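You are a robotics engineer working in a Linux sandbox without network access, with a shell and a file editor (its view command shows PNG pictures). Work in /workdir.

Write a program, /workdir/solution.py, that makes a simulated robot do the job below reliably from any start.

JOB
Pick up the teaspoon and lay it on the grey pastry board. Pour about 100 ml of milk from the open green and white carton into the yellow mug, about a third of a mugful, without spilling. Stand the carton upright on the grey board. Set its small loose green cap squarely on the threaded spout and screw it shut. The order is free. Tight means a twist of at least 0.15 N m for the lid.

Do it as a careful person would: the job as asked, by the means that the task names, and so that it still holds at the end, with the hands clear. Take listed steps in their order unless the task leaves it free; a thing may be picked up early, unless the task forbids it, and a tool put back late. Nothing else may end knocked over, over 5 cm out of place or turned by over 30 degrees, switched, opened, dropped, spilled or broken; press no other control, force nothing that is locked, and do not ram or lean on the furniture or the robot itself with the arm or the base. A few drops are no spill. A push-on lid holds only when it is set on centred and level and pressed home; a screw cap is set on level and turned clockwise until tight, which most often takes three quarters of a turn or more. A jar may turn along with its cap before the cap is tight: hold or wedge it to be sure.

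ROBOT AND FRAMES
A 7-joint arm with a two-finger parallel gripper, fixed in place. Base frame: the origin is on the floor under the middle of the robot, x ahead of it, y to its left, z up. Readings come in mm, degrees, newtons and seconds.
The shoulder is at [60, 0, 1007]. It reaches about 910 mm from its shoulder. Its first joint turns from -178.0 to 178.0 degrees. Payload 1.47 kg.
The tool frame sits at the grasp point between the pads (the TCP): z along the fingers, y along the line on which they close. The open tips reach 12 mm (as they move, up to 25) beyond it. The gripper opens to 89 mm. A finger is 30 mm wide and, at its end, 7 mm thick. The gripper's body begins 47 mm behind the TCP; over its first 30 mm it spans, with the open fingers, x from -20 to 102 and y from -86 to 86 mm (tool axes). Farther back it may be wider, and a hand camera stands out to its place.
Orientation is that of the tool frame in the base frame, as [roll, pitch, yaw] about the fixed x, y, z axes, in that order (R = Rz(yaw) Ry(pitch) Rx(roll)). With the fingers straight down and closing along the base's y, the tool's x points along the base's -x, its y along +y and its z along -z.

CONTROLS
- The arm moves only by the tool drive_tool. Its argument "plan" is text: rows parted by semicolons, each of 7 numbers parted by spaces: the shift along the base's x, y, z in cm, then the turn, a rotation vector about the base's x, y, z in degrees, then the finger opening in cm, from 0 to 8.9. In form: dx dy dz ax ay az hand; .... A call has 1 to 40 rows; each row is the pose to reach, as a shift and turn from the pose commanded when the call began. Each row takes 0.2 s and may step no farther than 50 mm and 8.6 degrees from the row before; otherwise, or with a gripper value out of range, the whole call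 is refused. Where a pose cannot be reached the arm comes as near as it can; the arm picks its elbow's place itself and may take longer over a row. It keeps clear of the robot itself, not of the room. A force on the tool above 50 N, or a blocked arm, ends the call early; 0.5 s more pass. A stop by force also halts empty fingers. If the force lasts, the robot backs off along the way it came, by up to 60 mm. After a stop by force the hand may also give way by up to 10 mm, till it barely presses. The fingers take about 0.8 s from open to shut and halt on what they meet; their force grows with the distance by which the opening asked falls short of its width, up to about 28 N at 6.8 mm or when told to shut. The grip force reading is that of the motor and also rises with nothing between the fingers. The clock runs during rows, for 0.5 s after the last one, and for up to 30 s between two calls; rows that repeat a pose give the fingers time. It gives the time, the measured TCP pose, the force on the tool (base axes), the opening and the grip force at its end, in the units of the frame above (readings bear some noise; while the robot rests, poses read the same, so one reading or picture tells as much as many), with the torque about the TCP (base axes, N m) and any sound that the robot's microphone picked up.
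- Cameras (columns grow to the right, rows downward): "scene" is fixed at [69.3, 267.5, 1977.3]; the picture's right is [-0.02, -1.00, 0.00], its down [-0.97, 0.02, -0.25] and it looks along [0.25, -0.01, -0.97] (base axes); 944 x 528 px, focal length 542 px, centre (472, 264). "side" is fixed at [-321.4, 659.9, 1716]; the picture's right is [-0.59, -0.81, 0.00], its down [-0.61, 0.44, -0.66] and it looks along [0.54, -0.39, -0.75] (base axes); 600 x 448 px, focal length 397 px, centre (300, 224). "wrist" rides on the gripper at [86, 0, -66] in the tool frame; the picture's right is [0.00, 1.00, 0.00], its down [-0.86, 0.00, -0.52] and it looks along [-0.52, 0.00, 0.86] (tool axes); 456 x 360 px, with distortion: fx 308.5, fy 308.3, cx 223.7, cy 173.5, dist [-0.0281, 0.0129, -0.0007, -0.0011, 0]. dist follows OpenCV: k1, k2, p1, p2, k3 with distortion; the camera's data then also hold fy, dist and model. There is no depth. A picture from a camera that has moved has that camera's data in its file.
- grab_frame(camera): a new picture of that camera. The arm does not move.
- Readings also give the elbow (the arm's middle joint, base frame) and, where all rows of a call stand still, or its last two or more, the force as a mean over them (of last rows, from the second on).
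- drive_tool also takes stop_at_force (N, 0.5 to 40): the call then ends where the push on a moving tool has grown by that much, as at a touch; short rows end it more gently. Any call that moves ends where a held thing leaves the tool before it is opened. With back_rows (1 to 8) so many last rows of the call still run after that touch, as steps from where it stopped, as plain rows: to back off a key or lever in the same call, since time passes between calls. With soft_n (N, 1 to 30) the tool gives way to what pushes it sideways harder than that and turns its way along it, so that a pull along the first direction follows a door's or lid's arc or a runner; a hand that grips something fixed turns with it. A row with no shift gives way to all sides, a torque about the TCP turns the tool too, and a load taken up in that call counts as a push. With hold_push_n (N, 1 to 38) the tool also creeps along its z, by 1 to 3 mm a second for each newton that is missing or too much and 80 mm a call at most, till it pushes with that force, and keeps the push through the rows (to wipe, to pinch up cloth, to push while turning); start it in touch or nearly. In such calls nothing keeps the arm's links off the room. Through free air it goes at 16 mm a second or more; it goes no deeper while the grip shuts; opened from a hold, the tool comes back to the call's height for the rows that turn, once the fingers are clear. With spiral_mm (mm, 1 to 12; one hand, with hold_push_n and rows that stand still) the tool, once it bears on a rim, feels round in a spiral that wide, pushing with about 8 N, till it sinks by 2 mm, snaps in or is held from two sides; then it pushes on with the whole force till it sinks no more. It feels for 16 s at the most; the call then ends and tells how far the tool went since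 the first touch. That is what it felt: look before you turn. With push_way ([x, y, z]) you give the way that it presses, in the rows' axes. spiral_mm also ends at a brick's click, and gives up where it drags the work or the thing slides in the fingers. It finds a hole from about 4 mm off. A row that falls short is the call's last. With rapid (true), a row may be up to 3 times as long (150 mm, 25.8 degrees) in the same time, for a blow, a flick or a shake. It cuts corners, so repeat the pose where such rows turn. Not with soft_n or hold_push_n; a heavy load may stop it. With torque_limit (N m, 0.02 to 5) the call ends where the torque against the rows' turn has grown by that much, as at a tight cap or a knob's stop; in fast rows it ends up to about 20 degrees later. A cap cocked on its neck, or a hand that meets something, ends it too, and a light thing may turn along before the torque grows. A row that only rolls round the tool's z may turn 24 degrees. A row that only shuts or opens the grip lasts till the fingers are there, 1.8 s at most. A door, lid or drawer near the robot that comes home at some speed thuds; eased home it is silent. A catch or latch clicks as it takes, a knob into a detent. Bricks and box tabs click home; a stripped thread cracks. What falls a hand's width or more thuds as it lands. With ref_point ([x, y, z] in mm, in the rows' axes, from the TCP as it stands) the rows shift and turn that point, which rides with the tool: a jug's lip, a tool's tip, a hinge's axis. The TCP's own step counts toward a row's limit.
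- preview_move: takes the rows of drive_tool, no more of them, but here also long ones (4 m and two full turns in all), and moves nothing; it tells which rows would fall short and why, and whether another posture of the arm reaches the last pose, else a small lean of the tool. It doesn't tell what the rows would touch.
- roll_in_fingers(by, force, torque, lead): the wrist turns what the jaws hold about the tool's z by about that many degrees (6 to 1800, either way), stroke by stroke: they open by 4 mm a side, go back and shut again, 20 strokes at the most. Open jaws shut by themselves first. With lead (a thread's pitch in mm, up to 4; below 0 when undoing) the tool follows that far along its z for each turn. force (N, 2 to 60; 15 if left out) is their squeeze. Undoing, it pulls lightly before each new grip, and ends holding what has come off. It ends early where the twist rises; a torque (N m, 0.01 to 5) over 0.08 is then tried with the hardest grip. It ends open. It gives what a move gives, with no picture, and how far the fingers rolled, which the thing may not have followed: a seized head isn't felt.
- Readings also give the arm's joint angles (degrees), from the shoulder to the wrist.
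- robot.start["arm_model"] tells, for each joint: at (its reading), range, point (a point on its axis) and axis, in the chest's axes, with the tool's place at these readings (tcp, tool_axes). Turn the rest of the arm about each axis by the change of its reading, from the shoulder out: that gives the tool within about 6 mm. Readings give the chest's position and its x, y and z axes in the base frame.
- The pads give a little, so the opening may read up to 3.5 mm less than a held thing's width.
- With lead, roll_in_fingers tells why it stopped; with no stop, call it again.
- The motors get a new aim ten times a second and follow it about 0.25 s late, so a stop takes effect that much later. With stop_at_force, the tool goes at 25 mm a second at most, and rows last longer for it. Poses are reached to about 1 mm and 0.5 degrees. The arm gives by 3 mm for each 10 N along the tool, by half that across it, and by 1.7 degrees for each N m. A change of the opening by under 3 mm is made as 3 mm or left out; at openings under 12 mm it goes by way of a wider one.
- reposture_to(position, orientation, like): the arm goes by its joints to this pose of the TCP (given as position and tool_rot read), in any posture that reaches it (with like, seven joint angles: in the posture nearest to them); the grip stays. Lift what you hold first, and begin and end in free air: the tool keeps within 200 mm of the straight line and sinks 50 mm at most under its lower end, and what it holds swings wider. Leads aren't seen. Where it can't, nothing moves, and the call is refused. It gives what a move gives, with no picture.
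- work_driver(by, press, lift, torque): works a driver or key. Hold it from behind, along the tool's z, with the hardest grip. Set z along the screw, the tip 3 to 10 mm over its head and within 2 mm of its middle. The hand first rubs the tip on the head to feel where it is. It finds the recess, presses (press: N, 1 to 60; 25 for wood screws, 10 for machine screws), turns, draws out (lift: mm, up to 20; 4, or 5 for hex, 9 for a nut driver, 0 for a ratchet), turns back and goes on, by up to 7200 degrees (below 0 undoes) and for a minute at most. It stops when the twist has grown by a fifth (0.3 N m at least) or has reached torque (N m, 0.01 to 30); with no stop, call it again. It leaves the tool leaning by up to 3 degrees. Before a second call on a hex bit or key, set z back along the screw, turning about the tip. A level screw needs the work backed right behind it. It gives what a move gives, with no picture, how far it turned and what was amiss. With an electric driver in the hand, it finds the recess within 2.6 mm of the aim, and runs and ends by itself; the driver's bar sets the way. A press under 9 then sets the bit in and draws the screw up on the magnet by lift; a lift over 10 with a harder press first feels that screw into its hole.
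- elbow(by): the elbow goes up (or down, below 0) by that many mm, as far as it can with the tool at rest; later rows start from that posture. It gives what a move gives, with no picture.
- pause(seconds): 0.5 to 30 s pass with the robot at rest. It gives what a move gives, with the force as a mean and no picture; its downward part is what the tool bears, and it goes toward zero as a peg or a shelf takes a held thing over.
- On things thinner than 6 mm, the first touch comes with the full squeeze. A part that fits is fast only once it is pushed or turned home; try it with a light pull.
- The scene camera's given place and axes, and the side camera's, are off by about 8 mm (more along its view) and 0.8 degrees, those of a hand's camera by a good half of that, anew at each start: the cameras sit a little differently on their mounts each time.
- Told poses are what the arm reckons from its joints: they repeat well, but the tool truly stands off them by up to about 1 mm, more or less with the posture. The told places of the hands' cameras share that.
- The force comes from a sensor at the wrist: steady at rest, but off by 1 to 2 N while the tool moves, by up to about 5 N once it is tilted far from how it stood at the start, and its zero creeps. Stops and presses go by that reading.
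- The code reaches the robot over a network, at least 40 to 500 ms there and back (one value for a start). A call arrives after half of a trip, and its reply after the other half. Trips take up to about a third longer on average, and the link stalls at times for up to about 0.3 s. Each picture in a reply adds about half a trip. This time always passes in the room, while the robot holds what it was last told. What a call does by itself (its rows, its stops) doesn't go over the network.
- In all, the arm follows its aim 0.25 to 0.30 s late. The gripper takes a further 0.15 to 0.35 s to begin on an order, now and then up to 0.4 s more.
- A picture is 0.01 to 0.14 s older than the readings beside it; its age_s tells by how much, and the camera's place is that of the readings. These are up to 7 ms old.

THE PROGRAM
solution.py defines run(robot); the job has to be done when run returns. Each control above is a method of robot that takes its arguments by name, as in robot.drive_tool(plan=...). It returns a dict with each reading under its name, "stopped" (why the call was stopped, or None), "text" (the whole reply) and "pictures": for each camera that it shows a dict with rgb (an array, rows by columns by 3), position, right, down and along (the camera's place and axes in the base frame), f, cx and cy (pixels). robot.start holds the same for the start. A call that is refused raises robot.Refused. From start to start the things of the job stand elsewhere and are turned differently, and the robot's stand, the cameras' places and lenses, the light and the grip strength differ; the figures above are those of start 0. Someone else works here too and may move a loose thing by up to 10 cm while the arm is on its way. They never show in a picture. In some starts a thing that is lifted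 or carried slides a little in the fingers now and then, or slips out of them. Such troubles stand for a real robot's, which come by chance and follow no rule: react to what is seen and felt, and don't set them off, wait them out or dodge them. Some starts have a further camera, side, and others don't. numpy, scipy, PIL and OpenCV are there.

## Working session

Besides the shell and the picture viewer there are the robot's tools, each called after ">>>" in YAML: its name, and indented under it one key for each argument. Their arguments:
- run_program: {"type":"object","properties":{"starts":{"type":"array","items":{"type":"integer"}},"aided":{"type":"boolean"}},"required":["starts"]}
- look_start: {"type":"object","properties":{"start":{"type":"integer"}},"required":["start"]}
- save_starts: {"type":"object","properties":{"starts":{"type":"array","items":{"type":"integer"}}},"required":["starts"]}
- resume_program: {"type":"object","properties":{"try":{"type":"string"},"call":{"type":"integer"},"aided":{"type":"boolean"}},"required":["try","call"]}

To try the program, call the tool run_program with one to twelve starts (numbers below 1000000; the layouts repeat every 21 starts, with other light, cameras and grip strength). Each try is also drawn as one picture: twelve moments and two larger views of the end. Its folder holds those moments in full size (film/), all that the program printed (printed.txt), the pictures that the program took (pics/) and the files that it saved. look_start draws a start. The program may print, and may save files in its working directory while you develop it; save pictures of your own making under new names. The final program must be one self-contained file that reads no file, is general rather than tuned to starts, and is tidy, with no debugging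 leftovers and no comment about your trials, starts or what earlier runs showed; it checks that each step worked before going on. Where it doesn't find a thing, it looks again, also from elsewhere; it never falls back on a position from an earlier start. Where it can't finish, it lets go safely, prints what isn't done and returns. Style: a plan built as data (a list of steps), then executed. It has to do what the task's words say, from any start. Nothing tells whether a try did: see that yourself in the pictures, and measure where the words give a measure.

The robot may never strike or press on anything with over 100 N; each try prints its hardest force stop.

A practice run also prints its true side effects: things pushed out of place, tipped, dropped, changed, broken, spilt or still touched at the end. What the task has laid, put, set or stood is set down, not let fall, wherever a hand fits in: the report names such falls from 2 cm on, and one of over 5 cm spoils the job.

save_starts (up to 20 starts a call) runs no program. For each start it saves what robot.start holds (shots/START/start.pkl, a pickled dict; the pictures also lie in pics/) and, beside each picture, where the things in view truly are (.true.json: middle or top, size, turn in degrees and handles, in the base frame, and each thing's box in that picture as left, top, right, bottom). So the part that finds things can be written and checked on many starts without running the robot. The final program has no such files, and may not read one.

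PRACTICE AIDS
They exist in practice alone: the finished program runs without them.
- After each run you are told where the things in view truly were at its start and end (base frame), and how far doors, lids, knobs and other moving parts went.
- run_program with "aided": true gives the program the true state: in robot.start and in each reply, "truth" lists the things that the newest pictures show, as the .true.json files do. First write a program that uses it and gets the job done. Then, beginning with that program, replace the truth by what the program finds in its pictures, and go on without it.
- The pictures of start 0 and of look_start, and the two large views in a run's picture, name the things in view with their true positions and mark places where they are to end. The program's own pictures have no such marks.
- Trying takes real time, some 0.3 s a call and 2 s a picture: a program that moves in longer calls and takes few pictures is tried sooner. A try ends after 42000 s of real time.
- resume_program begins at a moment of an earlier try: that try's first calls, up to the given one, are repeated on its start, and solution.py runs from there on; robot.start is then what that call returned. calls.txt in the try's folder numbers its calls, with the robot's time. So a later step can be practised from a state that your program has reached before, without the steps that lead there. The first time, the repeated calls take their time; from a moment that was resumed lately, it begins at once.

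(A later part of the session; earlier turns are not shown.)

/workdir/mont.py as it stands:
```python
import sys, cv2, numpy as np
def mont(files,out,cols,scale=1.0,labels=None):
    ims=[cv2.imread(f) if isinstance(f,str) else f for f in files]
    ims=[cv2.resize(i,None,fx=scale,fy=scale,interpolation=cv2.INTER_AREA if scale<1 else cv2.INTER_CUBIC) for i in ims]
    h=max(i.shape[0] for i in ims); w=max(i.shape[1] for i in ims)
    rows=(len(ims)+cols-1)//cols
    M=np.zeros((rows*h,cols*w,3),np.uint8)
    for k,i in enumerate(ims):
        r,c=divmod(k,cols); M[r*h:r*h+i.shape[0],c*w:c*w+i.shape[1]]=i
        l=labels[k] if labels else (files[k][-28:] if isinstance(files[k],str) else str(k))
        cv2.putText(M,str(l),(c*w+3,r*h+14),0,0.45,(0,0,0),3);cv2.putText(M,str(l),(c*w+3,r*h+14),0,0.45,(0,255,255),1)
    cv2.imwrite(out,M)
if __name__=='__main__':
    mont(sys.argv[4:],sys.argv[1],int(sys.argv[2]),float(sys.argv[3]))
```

View /workdir/v/a.png

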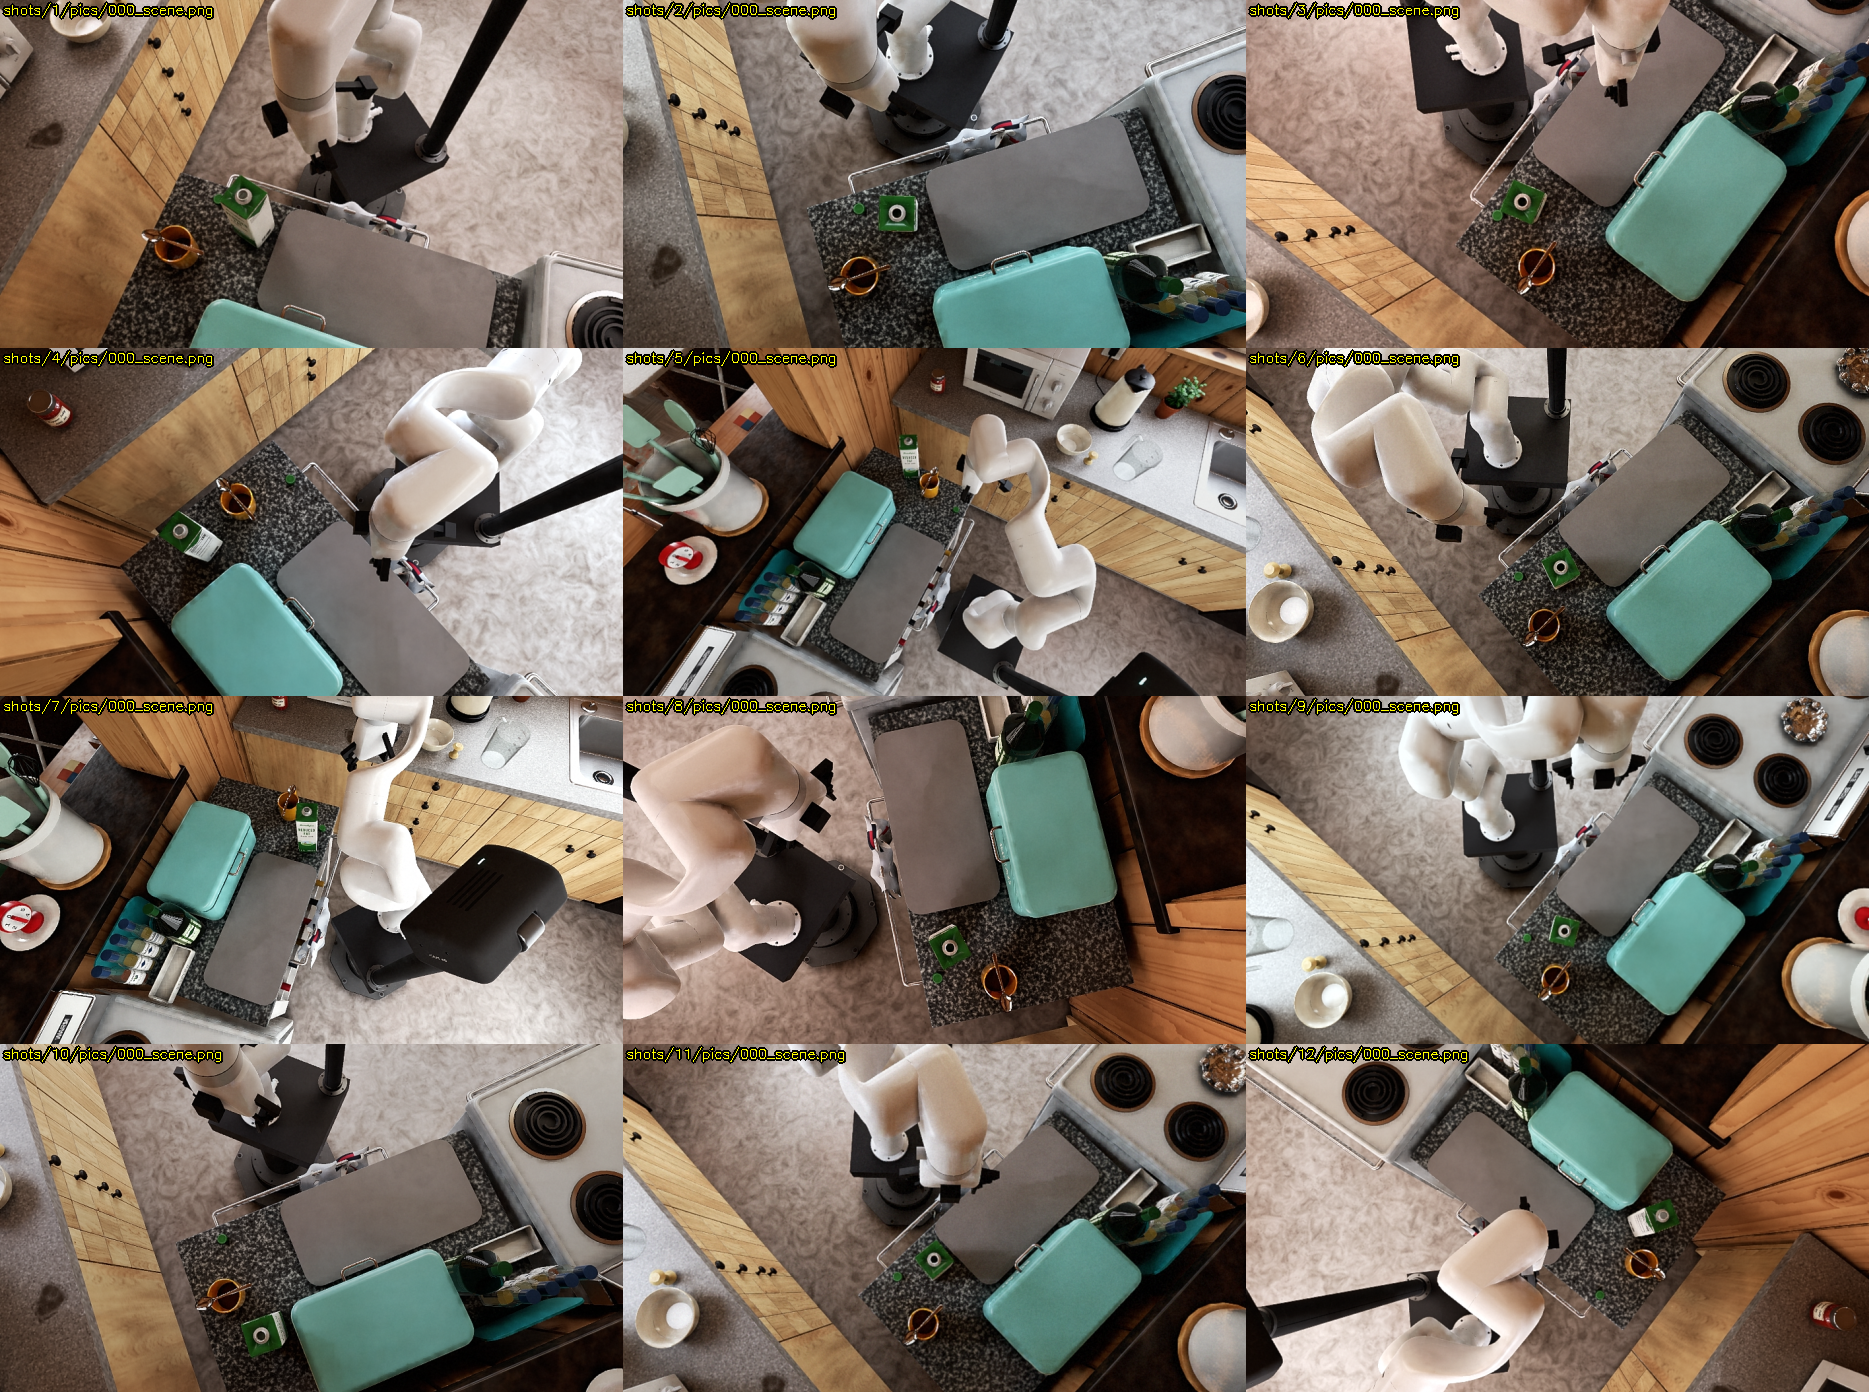

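View /workdir/v/b.png

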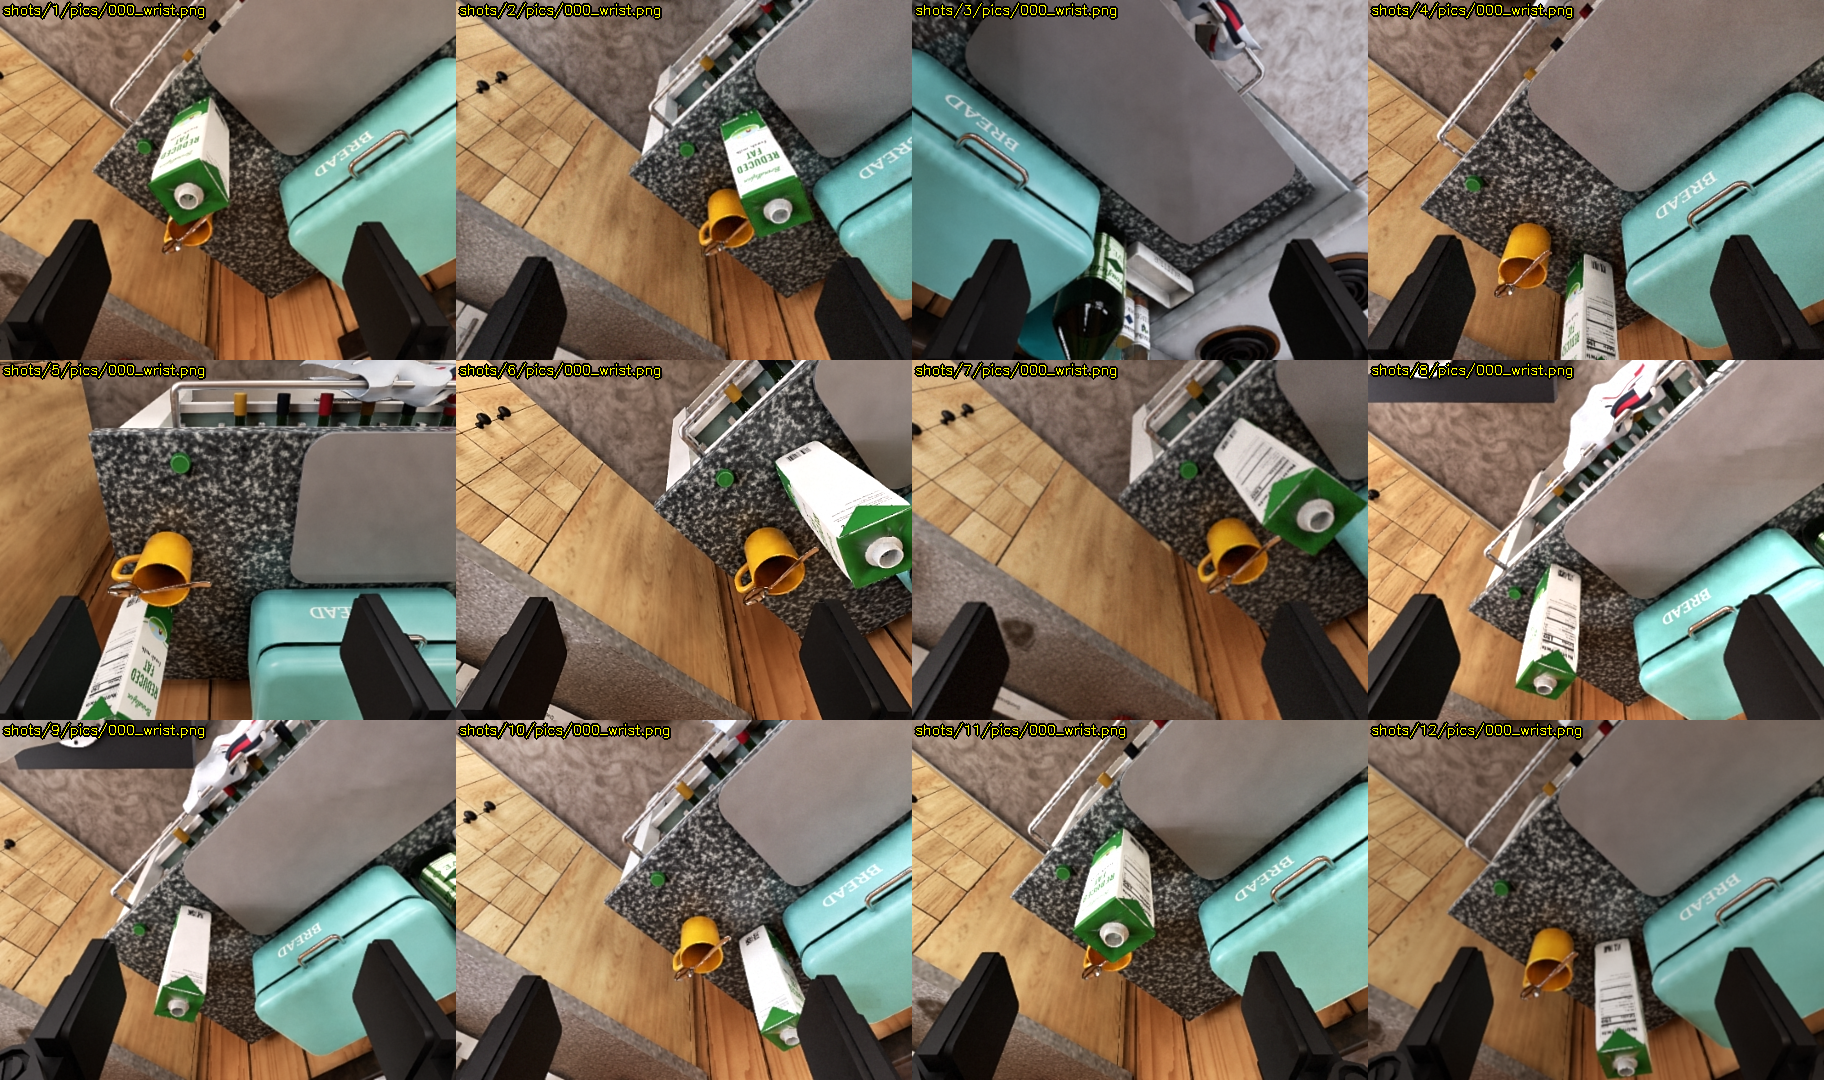

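```bash
cd /workdir; python3 - <<'E'
import cv2,json
from mont import mont
ims=[];lab=[]
for i,c in [(6,'wrist'),(7,'wrist'),(1,'wrist'),(11,'wrist'),(2,'wrist'),(5,'wrist')]:
    im=cv2.imread(f'shots/{i}/pics/000_{c}.png')
    T={t['name']:t for t in json.load(open(f'shots/{i}/pics/000_{c}.true.json'))['things']}
    b=T['milk carton' if i!=5 else 'mug']['box']; cx=(b[0]+b[2])//2; cy=(b[1]+b[3])//2
    x0=max(0,min(cx-100,256)); y0=max(0,min(cy-90,180))
    ims.append(im[y0:y0+180,x0:x0+200]); lab.append(f"{i} yaw {T['milk carton']['yaw']}")
mont(ims,'v/a.png',3,3,lab)
E
python3 mont.py v/b.png 3 1 $(for i in 1 3 4 5 19 20; do echo shots/$i/pics/000_side.png; done)
```

```text
(no output)
```

View /workdir/v/a.png

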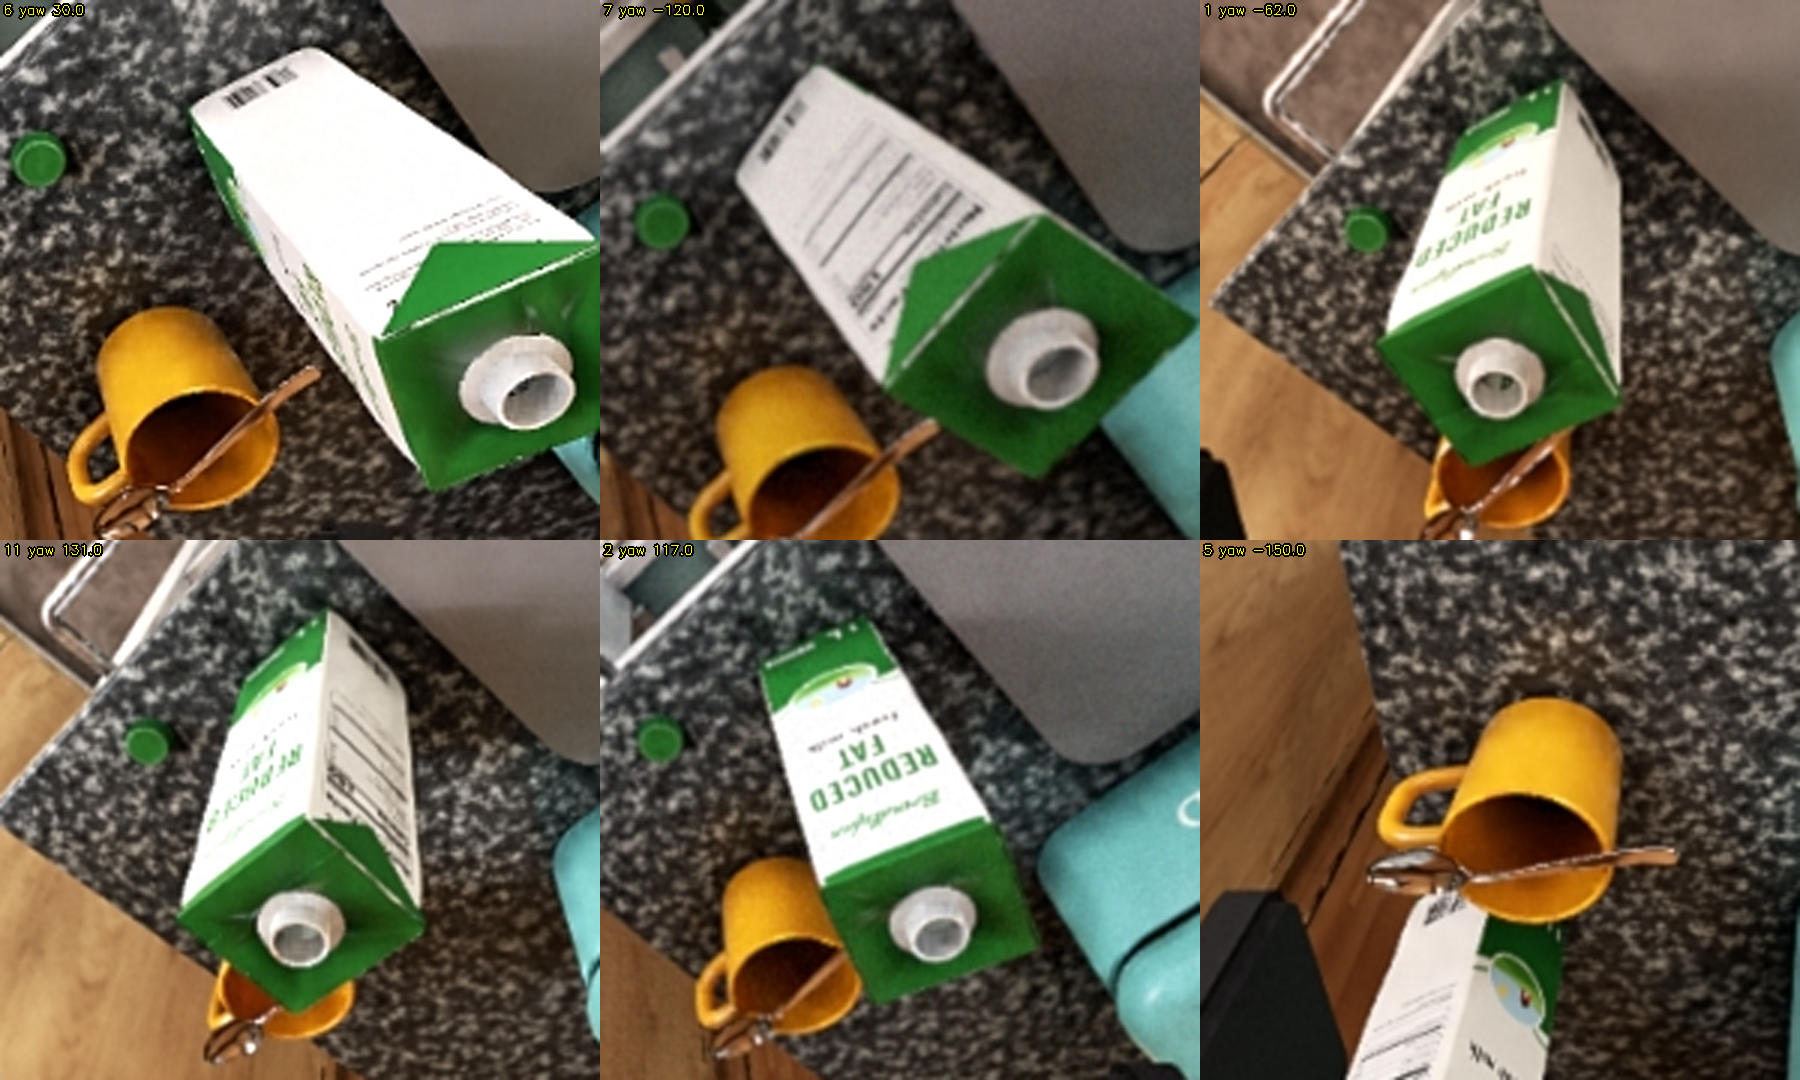

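View /workdir/v/b.png

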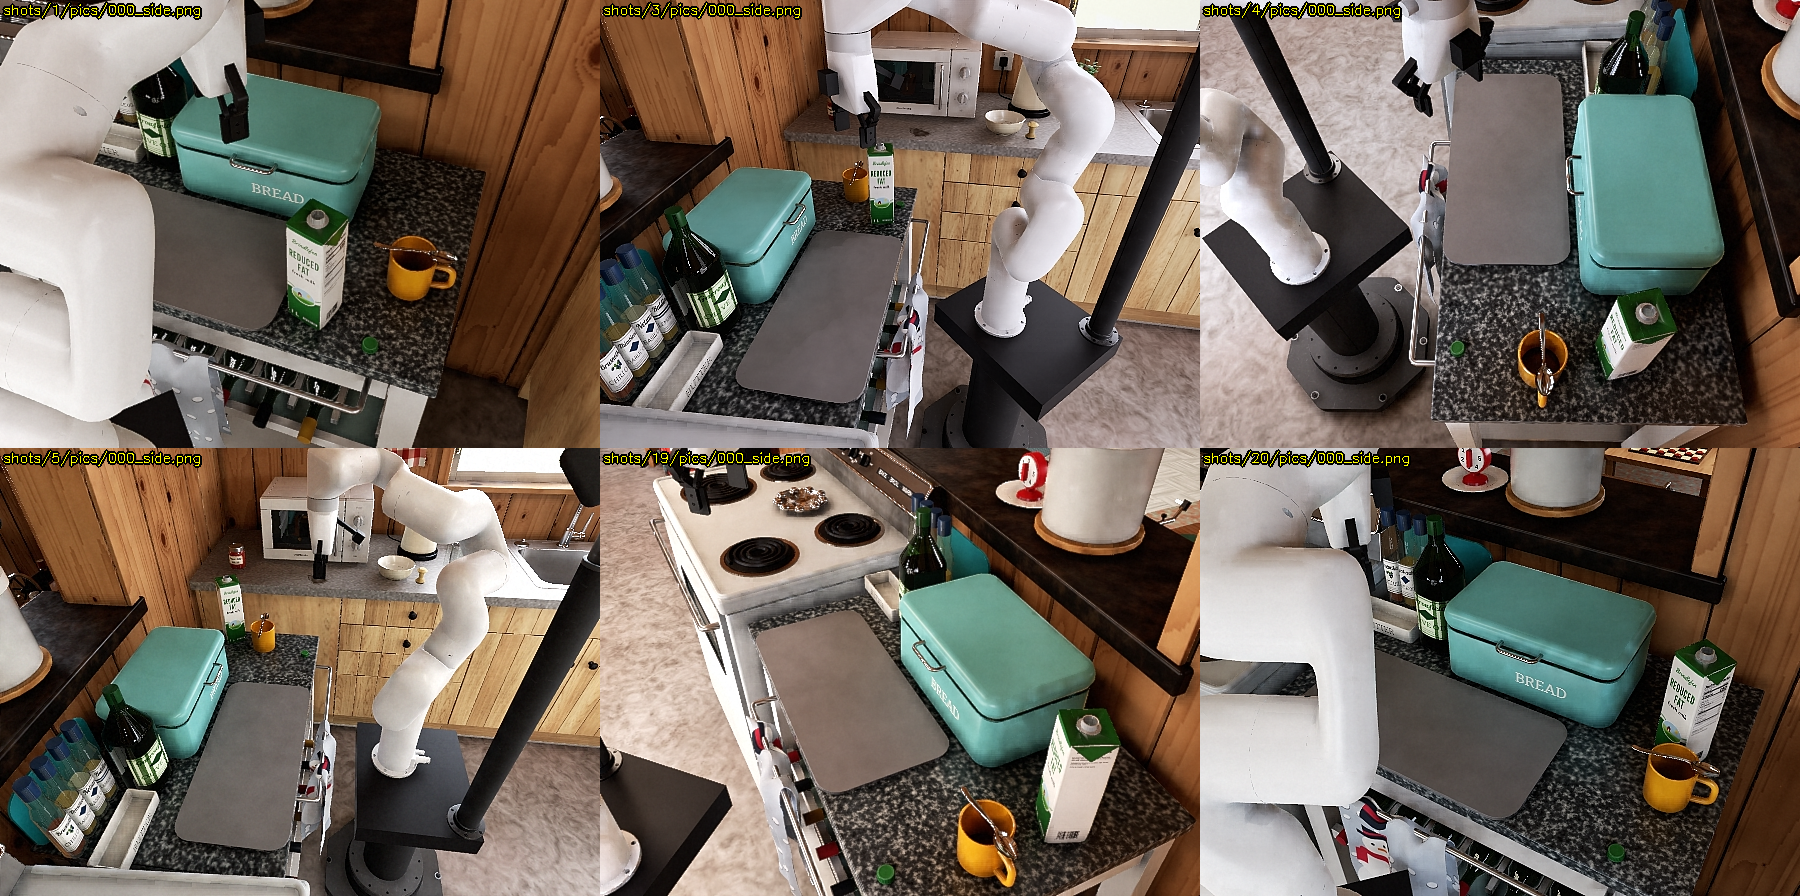

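```bash
cd /workdir; cat > truthlib.py <<'E'
import pickle, json, numpy as np, os
def load(i):
    s=pickle.load(open(f'/workdir/shots/{i}/start.pkl','rb'))
    T={}
    for c in ['scene','wrist','side']:
        f=f'/workdir/shots/{i}/pics/000_{c}.true.json'
        if os.path.exists(f):
            for th in json.load(open(f))['things']: T.setdefault(th['name'],th)
    return s,T
def frame(T):
    a=np.radians(T['mug']['yaw']); u=np.array([np.cos(a),np.sin(a)]); v=np.array([-u[1],u[0]])
    return np.array(T['pastry board']['centre'][:2]),u,v
E
python3 - <<'E'
from truthlib import *
names=set()
for i in range(40):
    s,T=load(i); o,u,v=frame(T)
    f=lambda p:np.round([(np.array(p[:2])-o)@u,(np.array(p[:2])-o)@v]).astype(int).tolist()
    if i<21: print(i,'sh',f([60,0]),'carton',f(T['milk carton']['centre']),(T['milk carton']['yaw']-T['mug']['yaw']+45)%90-45,'spoon',f(T['teaspoon']['centre']),'lid',f(T['lid']['centre']) if 'lid' in T else None, 'yaw',T['mug']['yaw'])
    for n,t in T.items():
        if n not in names:
            names.add(n); print('   ',i,n,f(t['centre']),t['centre'][2],t.get('size'),t.get('foot_top_z'),[f(h)+[h[2]] for h in t.get('handles',[])])
E
cat > solution.py <<'E'
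import numpy as np
def run(robot):
    print([k for k in dir(robot) if not k.startswith('_')])
    print(robot.start.get('truth'))
    r=robot.pause(seconds=1); print(r['text']); print(list(r))
    r=robot.drive_tool(plan="0 0 1 0 0 0 8.9; 0 0 2 0 0 0 8.9"); print(r['text']); print(list(r), list(r['pictures']))
    r=robot.grab_frame(camera='wrist'); print(r['text']); print(list(r), list(r['pictures']))
    r=robot.preview_move(plan="0 0 1 0 0 0 8.9; 60 0 2 0 0 0 8.9"); print(r['text']); print(list(r))
    for i in range(8):
        r=robot.pause(seconds=10); print(r['clock'],r['wrist_force'],r['ft_torque'])
E
```

```text
0 sh [238, -443] carton [304, 78] 5.0 spoon [445, 60] lid [415, -86] yaw -45.0
    0 teaspoon [445, 60] 935.0 [140.0, 29.0, 14.0] [926.0, 943.0] [[425, 60, 934.0]]
    0 pastry board [0, 0] 848.0 [500.0, 250.0, 7.0] [845.0, 852.0] []
    0 milk carton [304, 78] 961.0 [69.0, 69.0, 233.0] [845.0, 1078.0] []
    0 mug [463, 60] 887.0 [117.0, 78.0, 84.0] [845.0, 929.0] [[515, 60, 893.0]]
    0 lid [415, -86] 850.0 [27.0, 27.0, 11.0] [845.0, 856.0] []
1 sh [188, -443] carton [308, -45] -17.0 spoon [445, 60] lid None yaw -45.0
2 sh [187, -442] carton [321, -37] -18.0 spoon [444, 61] lid None yaw -45.0
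3 sh [103, -392] carton [345, -42] 14.0 spoon [445, 60] lid None yaw -135.0
    3 bread box lid [129, 250] 983.0 None None [[129, 111, 980.0]]
    3 oil bottle [-110, 230] 989.0 [94.0, 94.0, 288.0] [845.0, 1133.0] []
4 sh [187, -442] carton [426, 199] 14.0 spoon [444, 61] lid None yaw -45.0
5 sh [95, -375] carton [492, 176] 30.0 spoon [445, 60] lid [415, -85] yaw -90.0
6 sh [188, -443] carton [324, -13] -15.0 spoon [445, 60] lid [416, -85] yaw -45.0
7 sh [187, -442] carton [334, -52] 15.0 spoon [444, 61] lid [415, -84] yaw -45.0
8 sh [187, -493] carton [330, -42] 16.0 spoon [445, 60] lid None yaw -45.0
9 sh [188, -443] carton [320, -18] 26.0 spoon [445, 60] lid None yaw -45.0
10 sh [188, -443] carton [375, 174] -3.0 spoon [445, 60] lid None yaw -45.0
11 sh [137, -443] carton [315, -36] -4.0 spoon [445, 60] lid None yaw -45.0
12 sh [188, -443] carton [380, 163] -31.0 spoon [445, 60] lid [416, -85] yaw -45.0
13 sh [188, -443] carton [313, -39] -20.0 spoon [445, 60] lid [416, -85] yaw -45.0
14 sh [249, -460] carton [327, -5] 10.0 spoon [455, 93] lid None yaw -45.0
15 sh [137, -443] carton [315, -78] -15.0 spoon [445, 60] lid None yaw -45.0
16 sh [188, -443] carton [330, -23] -41.0 spoon [445, 60] lid [416, -85] yaw -45.0
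17 sh [187, -442] carton [310, -58] -23.0 spoon [444, 61] lid [415, -84] yaw -45.0
18 sh [137, -443] carton [313, -87] 13.0 spoon [445, 60] lid None yaw -45.0
19 sh [138, -493] carton [449, 200] -23.0 spoon [445, 60] lid None yaw -45.0
20 sh [188, -443] carton [437, 161] -31.0 spoon [445, 60] lid None yaw -45.0
    21 bread box [130, 250] 902.0 [360.0, 220.0, 115.0] [845.0, 960.0] []
    21 slice of bread [190, 250] 856.0 None None []
    38 wine cart drawer [166, 66] 754.0 None None [[168, -175, 790.0]]
```

>>> run_program:
  starts: [0]
  aided: true

```text
start 0: the program ran to its end; ended at 89 s after 12 calls; force stops 0; side effects: none; picture: runs/003_start0/film.png
truly, at the start (base frame, mm): teaspoon middle [562.0, 209.0, 935.0], turned -45.0 degrees; pastry board middle [205.0, 481.0, 848.0], turned -45.0 degrees; milk carton middle [475.0, 321.0, 961.0], turned 50.0 degrees; mug middle [575.0, 196.0, 887.0], turned -45.0 degrees; lid middle [438.0, 127.0, 850.0], turned -45.0 degrees
truly, at the end (base frame, mm): teaspoon middle [562.0, 209.0, 935.0], turned -45.0 degrees; pastry board middle [205.0, 481.0, 848.0], turned -45.0 degrees; milk carton middle [475.0, 321.0, 961.0], turned 50.0 degrees; mug middle [575.0, 196.0, 887.0], turned -45.0 degrees; lid middle [438.0, 127.0, 850.0], turned -45.0 degrees
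]]}, {'name': 'pastry board', 'centre': [205.0, 481.0, 848.0], 'size': [500.0, 250.0, 7.0], 'yaw': -45.0, 'tilt': 0, 'foot_top_z': [845.0, 852.0]}, {'name': 'milk carton', 'centre': [475.0, 321.0, 961.0], 'size': [69.0, 69.0, 233.0], 'yaw': 50.0, 'tilt': 0, 'foot_top_z': [845.0, 1078.0]}, {'name': 'mug', 'centre': [575.0, 196.0, 887.0], 'size': [117.0, 78.0, 84.0], 'yaw': -45.0, 'tilt': 0, 'foot_top_z': [845.0, 929.0], 'handles': [[612.0, 159.0, 893.0]]}, {'name': 'lid', 'centre': [438.0, 127.0, 850.0], 'size': [27.0, 27.0, 11.0], 'yaw': -45.0, 'tilt': 0, 'foot_top_z': [845.0, 856.0]}]
clock: 1.6
position: [386.4, 63.5, 1224.5]
tool_rot: [-180.0, 0.0, 180.0]
wrist_force: [0.0, 0.0, 0.1]
mean force: [0.0, 0.03, 0.04]
ft_torque: [-0.01, 0.01, 0.0]
gripper_width: 88.8
gripper_force: 0.0
joint angles: [90.1, -37.2, -42.8, 91.4, -27.0, 115.1, -138.5]
elbow: [96.0, -146.1, 1263.9]
chest position: [-0.1, 0.0, 1007.1]
chest axes: [[1.0, 0.0, 0.0], [0.0, 1.0, 0.0], [0.0, 0.0, 1.0]]
['stopped', 'text', 'clock', 'position', 'tool_rot', 'wrist_force', 'mean force', 'ft_torque', 'gripper_width', 'gripper_force', 'joint angles', 'elbow', 'chest position', 'chest axes', 'truth', 'pictures']
clock: 2.8
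position: [386.2, 63.9, 1244.1]
tool_rot: [-180.0, 0.0, 180.0]
wrist_force: [0.0, -0.1, 0.0]
ft_torque: [0.0, 0.01, -0.01]
gripper_width: 88.8
gripper_force: 0.0
joint angles: [91.0, -34.4, -43.6, 86.0, -26.1, 117.7, -140.0]
elbow: [99.1, -133.1, 1269.9]
joints allow a turn about the tool's z of: [340.0, -70.0]
chest position: [-0.1, 0.0, 1007.1]
chest axes: [[1.0, 0.0, 0.0], [0.0, 1.0, 0.0], [0.0, 0.0, 1.0]]
['stopped', 'text', 'clock', 'position', 'tool_rot', 'wrist_force', 'ft_torque', 'gripper_width', 'gripper_force', 'joint angles', 'elbow', "joints allow a turn about the tool's z of", 'chest position', 'chest axes', 'truth', 'pictures'] []
taken
['stopped', 'text', 'taken', 'truth', 'pictures'] ['wrist']
would fall short: row 2 (row 2: joint 1 at its end (1 is at the shoulder); short by 436.0 mm and 0.0 degrees; no clear posture reaches the last pose from here)
['stopped', 'text', 'would fall short', 'truth', 'pictures']
14.0 [-0.1, 0.1, 0.0] [-0.02, -0.01, -0.01]
24.7 [-0.1, 0.0, 0.0] [0.0, 0.0, -0.01]
35.4 [-0.2, 0.1, -0.1] [-0.02, -0.02, -0.01]
46.1 [-0.3, 0.1, 0.0] [-0.03, -0.04, -0.01]
56.8 [-0.1, 0.2, -0.1] [-0.03, -0.01, -0.01]
67.5 [-0.2, 0.2, -0.1] [-0.04, -0.01, -0.01]
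78.2 [-0.2, 0.2, -0.1] [-0.04, -0.02, -0.01]
88.9 [-0.3, 0.3, -0.1] [-0.05, -0.03, -0.01]
```

```bash
cd /workdir; python3 - <<'E'
from truthlib import *
import cv2
from mont import mont
for i in range(0,40,3):
    s,T=load(i); w=s['pictures']['wrist']; print(i,s['chest position'],s['arm_model']['point'][0],s['gripper_width'],round(w['f'],1),w['cx'],w['cy'],w['dist'].tolist(),w['rgb'].shape,s['pictures']['scene']['f'], 'dist' in s['pictures']['scene'])
ims=[]
for i,c,z in [(0,'scene',845),(9,'scene',845),(5,'scene',845),(4,'side',845)]:
    s,T=load(i); o,u,v=frame(T); p=s['pictures'][c]
    U,V=np.meshgrid(np.arange(-500,1000,2.),np.arange(600,-750,-2.))
    P=np.dstack([o[0]+U*u[0]+V*v[0],o[1]+U*u[1]+V*v[1],0*U+z])-p['position']
    d=P@p['along']; x=P@p['right']/d*p['f']+p['cx']; y=P@p['down']/d*p['f']+p['cy']
    im=cv2.remap(p['rgb'][...,::-1],x.astype('f4'),y.astype('f4'),1).copy()
    for a in range(-400,1000,200):
        for b in range(-600,600,200):
            q=((a+500)//2,(600-b)//2); cv2.circle(im,q,2,(0,0,255),-1); cv2.putText(im,f'{a},{b}',q,0,0.35,(0,255,255),1)
    ims.append(im)
mont(ims,'v/a.png',2,1)
E
```

```text
0 [-0.1, 0.0, 1007.1] [60.0, 0.0, 0.0] 88.8 308.5 223.7 173.5 [-0.0281, 0.0129, -0.0007, -0.0011, 0.0] (360, 456, 3) 541.6 False
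3 [0.3, 0.0, 1006.9] [60.0, 0.0, 0.0] 88.9 308.5 223.7 173.5 [-0.0281, 0.0129, -0.0007, -0.0011, 0.0] (360, 456, 3) 708.0 False
6 [0.0, -0.1, 1006.9] [60.0, 0.0, 0.0] 88.8 308.5 223.7 173.5 [-0.0281, 0.0129, -0.0007, -0.0011, 0.0] (360, 456, 3) 587.0 False
9 [-0.0, -0.2, 1007.0] [60.0, 0.0, 0.0] 88.8 308.5 223.7 173.5 [-0.0281, 0.0129, -0.0007, -0.0011, 0.0] (360, 456, 3) 515.1 False
12 [-0.1, -0.0, 1006.9] [60.0, 0.0, 0.0] 88.8 308.5 223.7 173.5 [-0.0281, 0.0129, -0.0007, -0.0011, 0.0] (360, 456, 3) 562.5 False
15 [-0.1, 0.0, 1006.9] [60.0, 0.0, 0.0] 88.8 308.5 223.7 173.5 [-0.0281, 0.0129, -0.0007, -0.0011, 0.0] (360, 456, 3) 529.8 False
18 [0.0, -0.1, 1007.1] [60.0, 0.0, 0.0] 88.8 308.5 223.7 173.5 [-0.0281, 0.0129, -0.0007, -0.0011, 0.0] (360, 456, 3) 522.8 False
21 [-0.1, -0.1, 1006.8] [60.0, 0.0, 0.0] 88.9 308.5 223.7 173.5 [-0.0281, 0.0129, -0.0007, -0.0011, 0.0] (360, 456, 3) 725.3 False
24 [0.1, 0.0, 1007.0] [60.0, 0.0, 0.0] 88.8 308.5 223.7 173.5 [-0.0281, 0.0129, -0.0007, -0.0011, 0.0] (360, 456, 3) 470.9 False
27 [0.1, 0.1, 1007.1] [60.0, 0.0, 0.0] 88.9 308.5 223.7 173.5 [-0.0281, 0.0129, -0.0007, -0.0011, 0.0] (360, 456, 3) 579.6 False
30 [-0.0, 0.3, 1006.8] [60.0, 0.0, 0.0] 88.8 308.5 223.7 173.5 [-0.0281, 0.0129, -0.0007, -0.0011, 0.0] (360, 456, 3) 606.1 False
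33 [-0.1, -0.1, 1007.0] [60.0, 0.0, 0.0] 88.8 308.5 223.7 173.5 [-0.0281, 0.0129, -0.0007, -0.0011, 0.0] (360, 456, 3) 577.0 False
36 [0.1, -0.1, 1007.1] [60.0, 0.0, 0.0] 88.8 308.5 223.7 173.5 [-0.0281, 0.0129, -0.0007, -0.0011, 0.0] (360, 456, 3) 541.8 False
39 [0.1, 0.1, 1007.1] [60.0, 0.0, 0.0] 88.8 308.5 223.7 173.5 [-0.0281, 0.0129, -0.0007, -0.0011, 0.0] (360, 456, 3) 725.3 False
```

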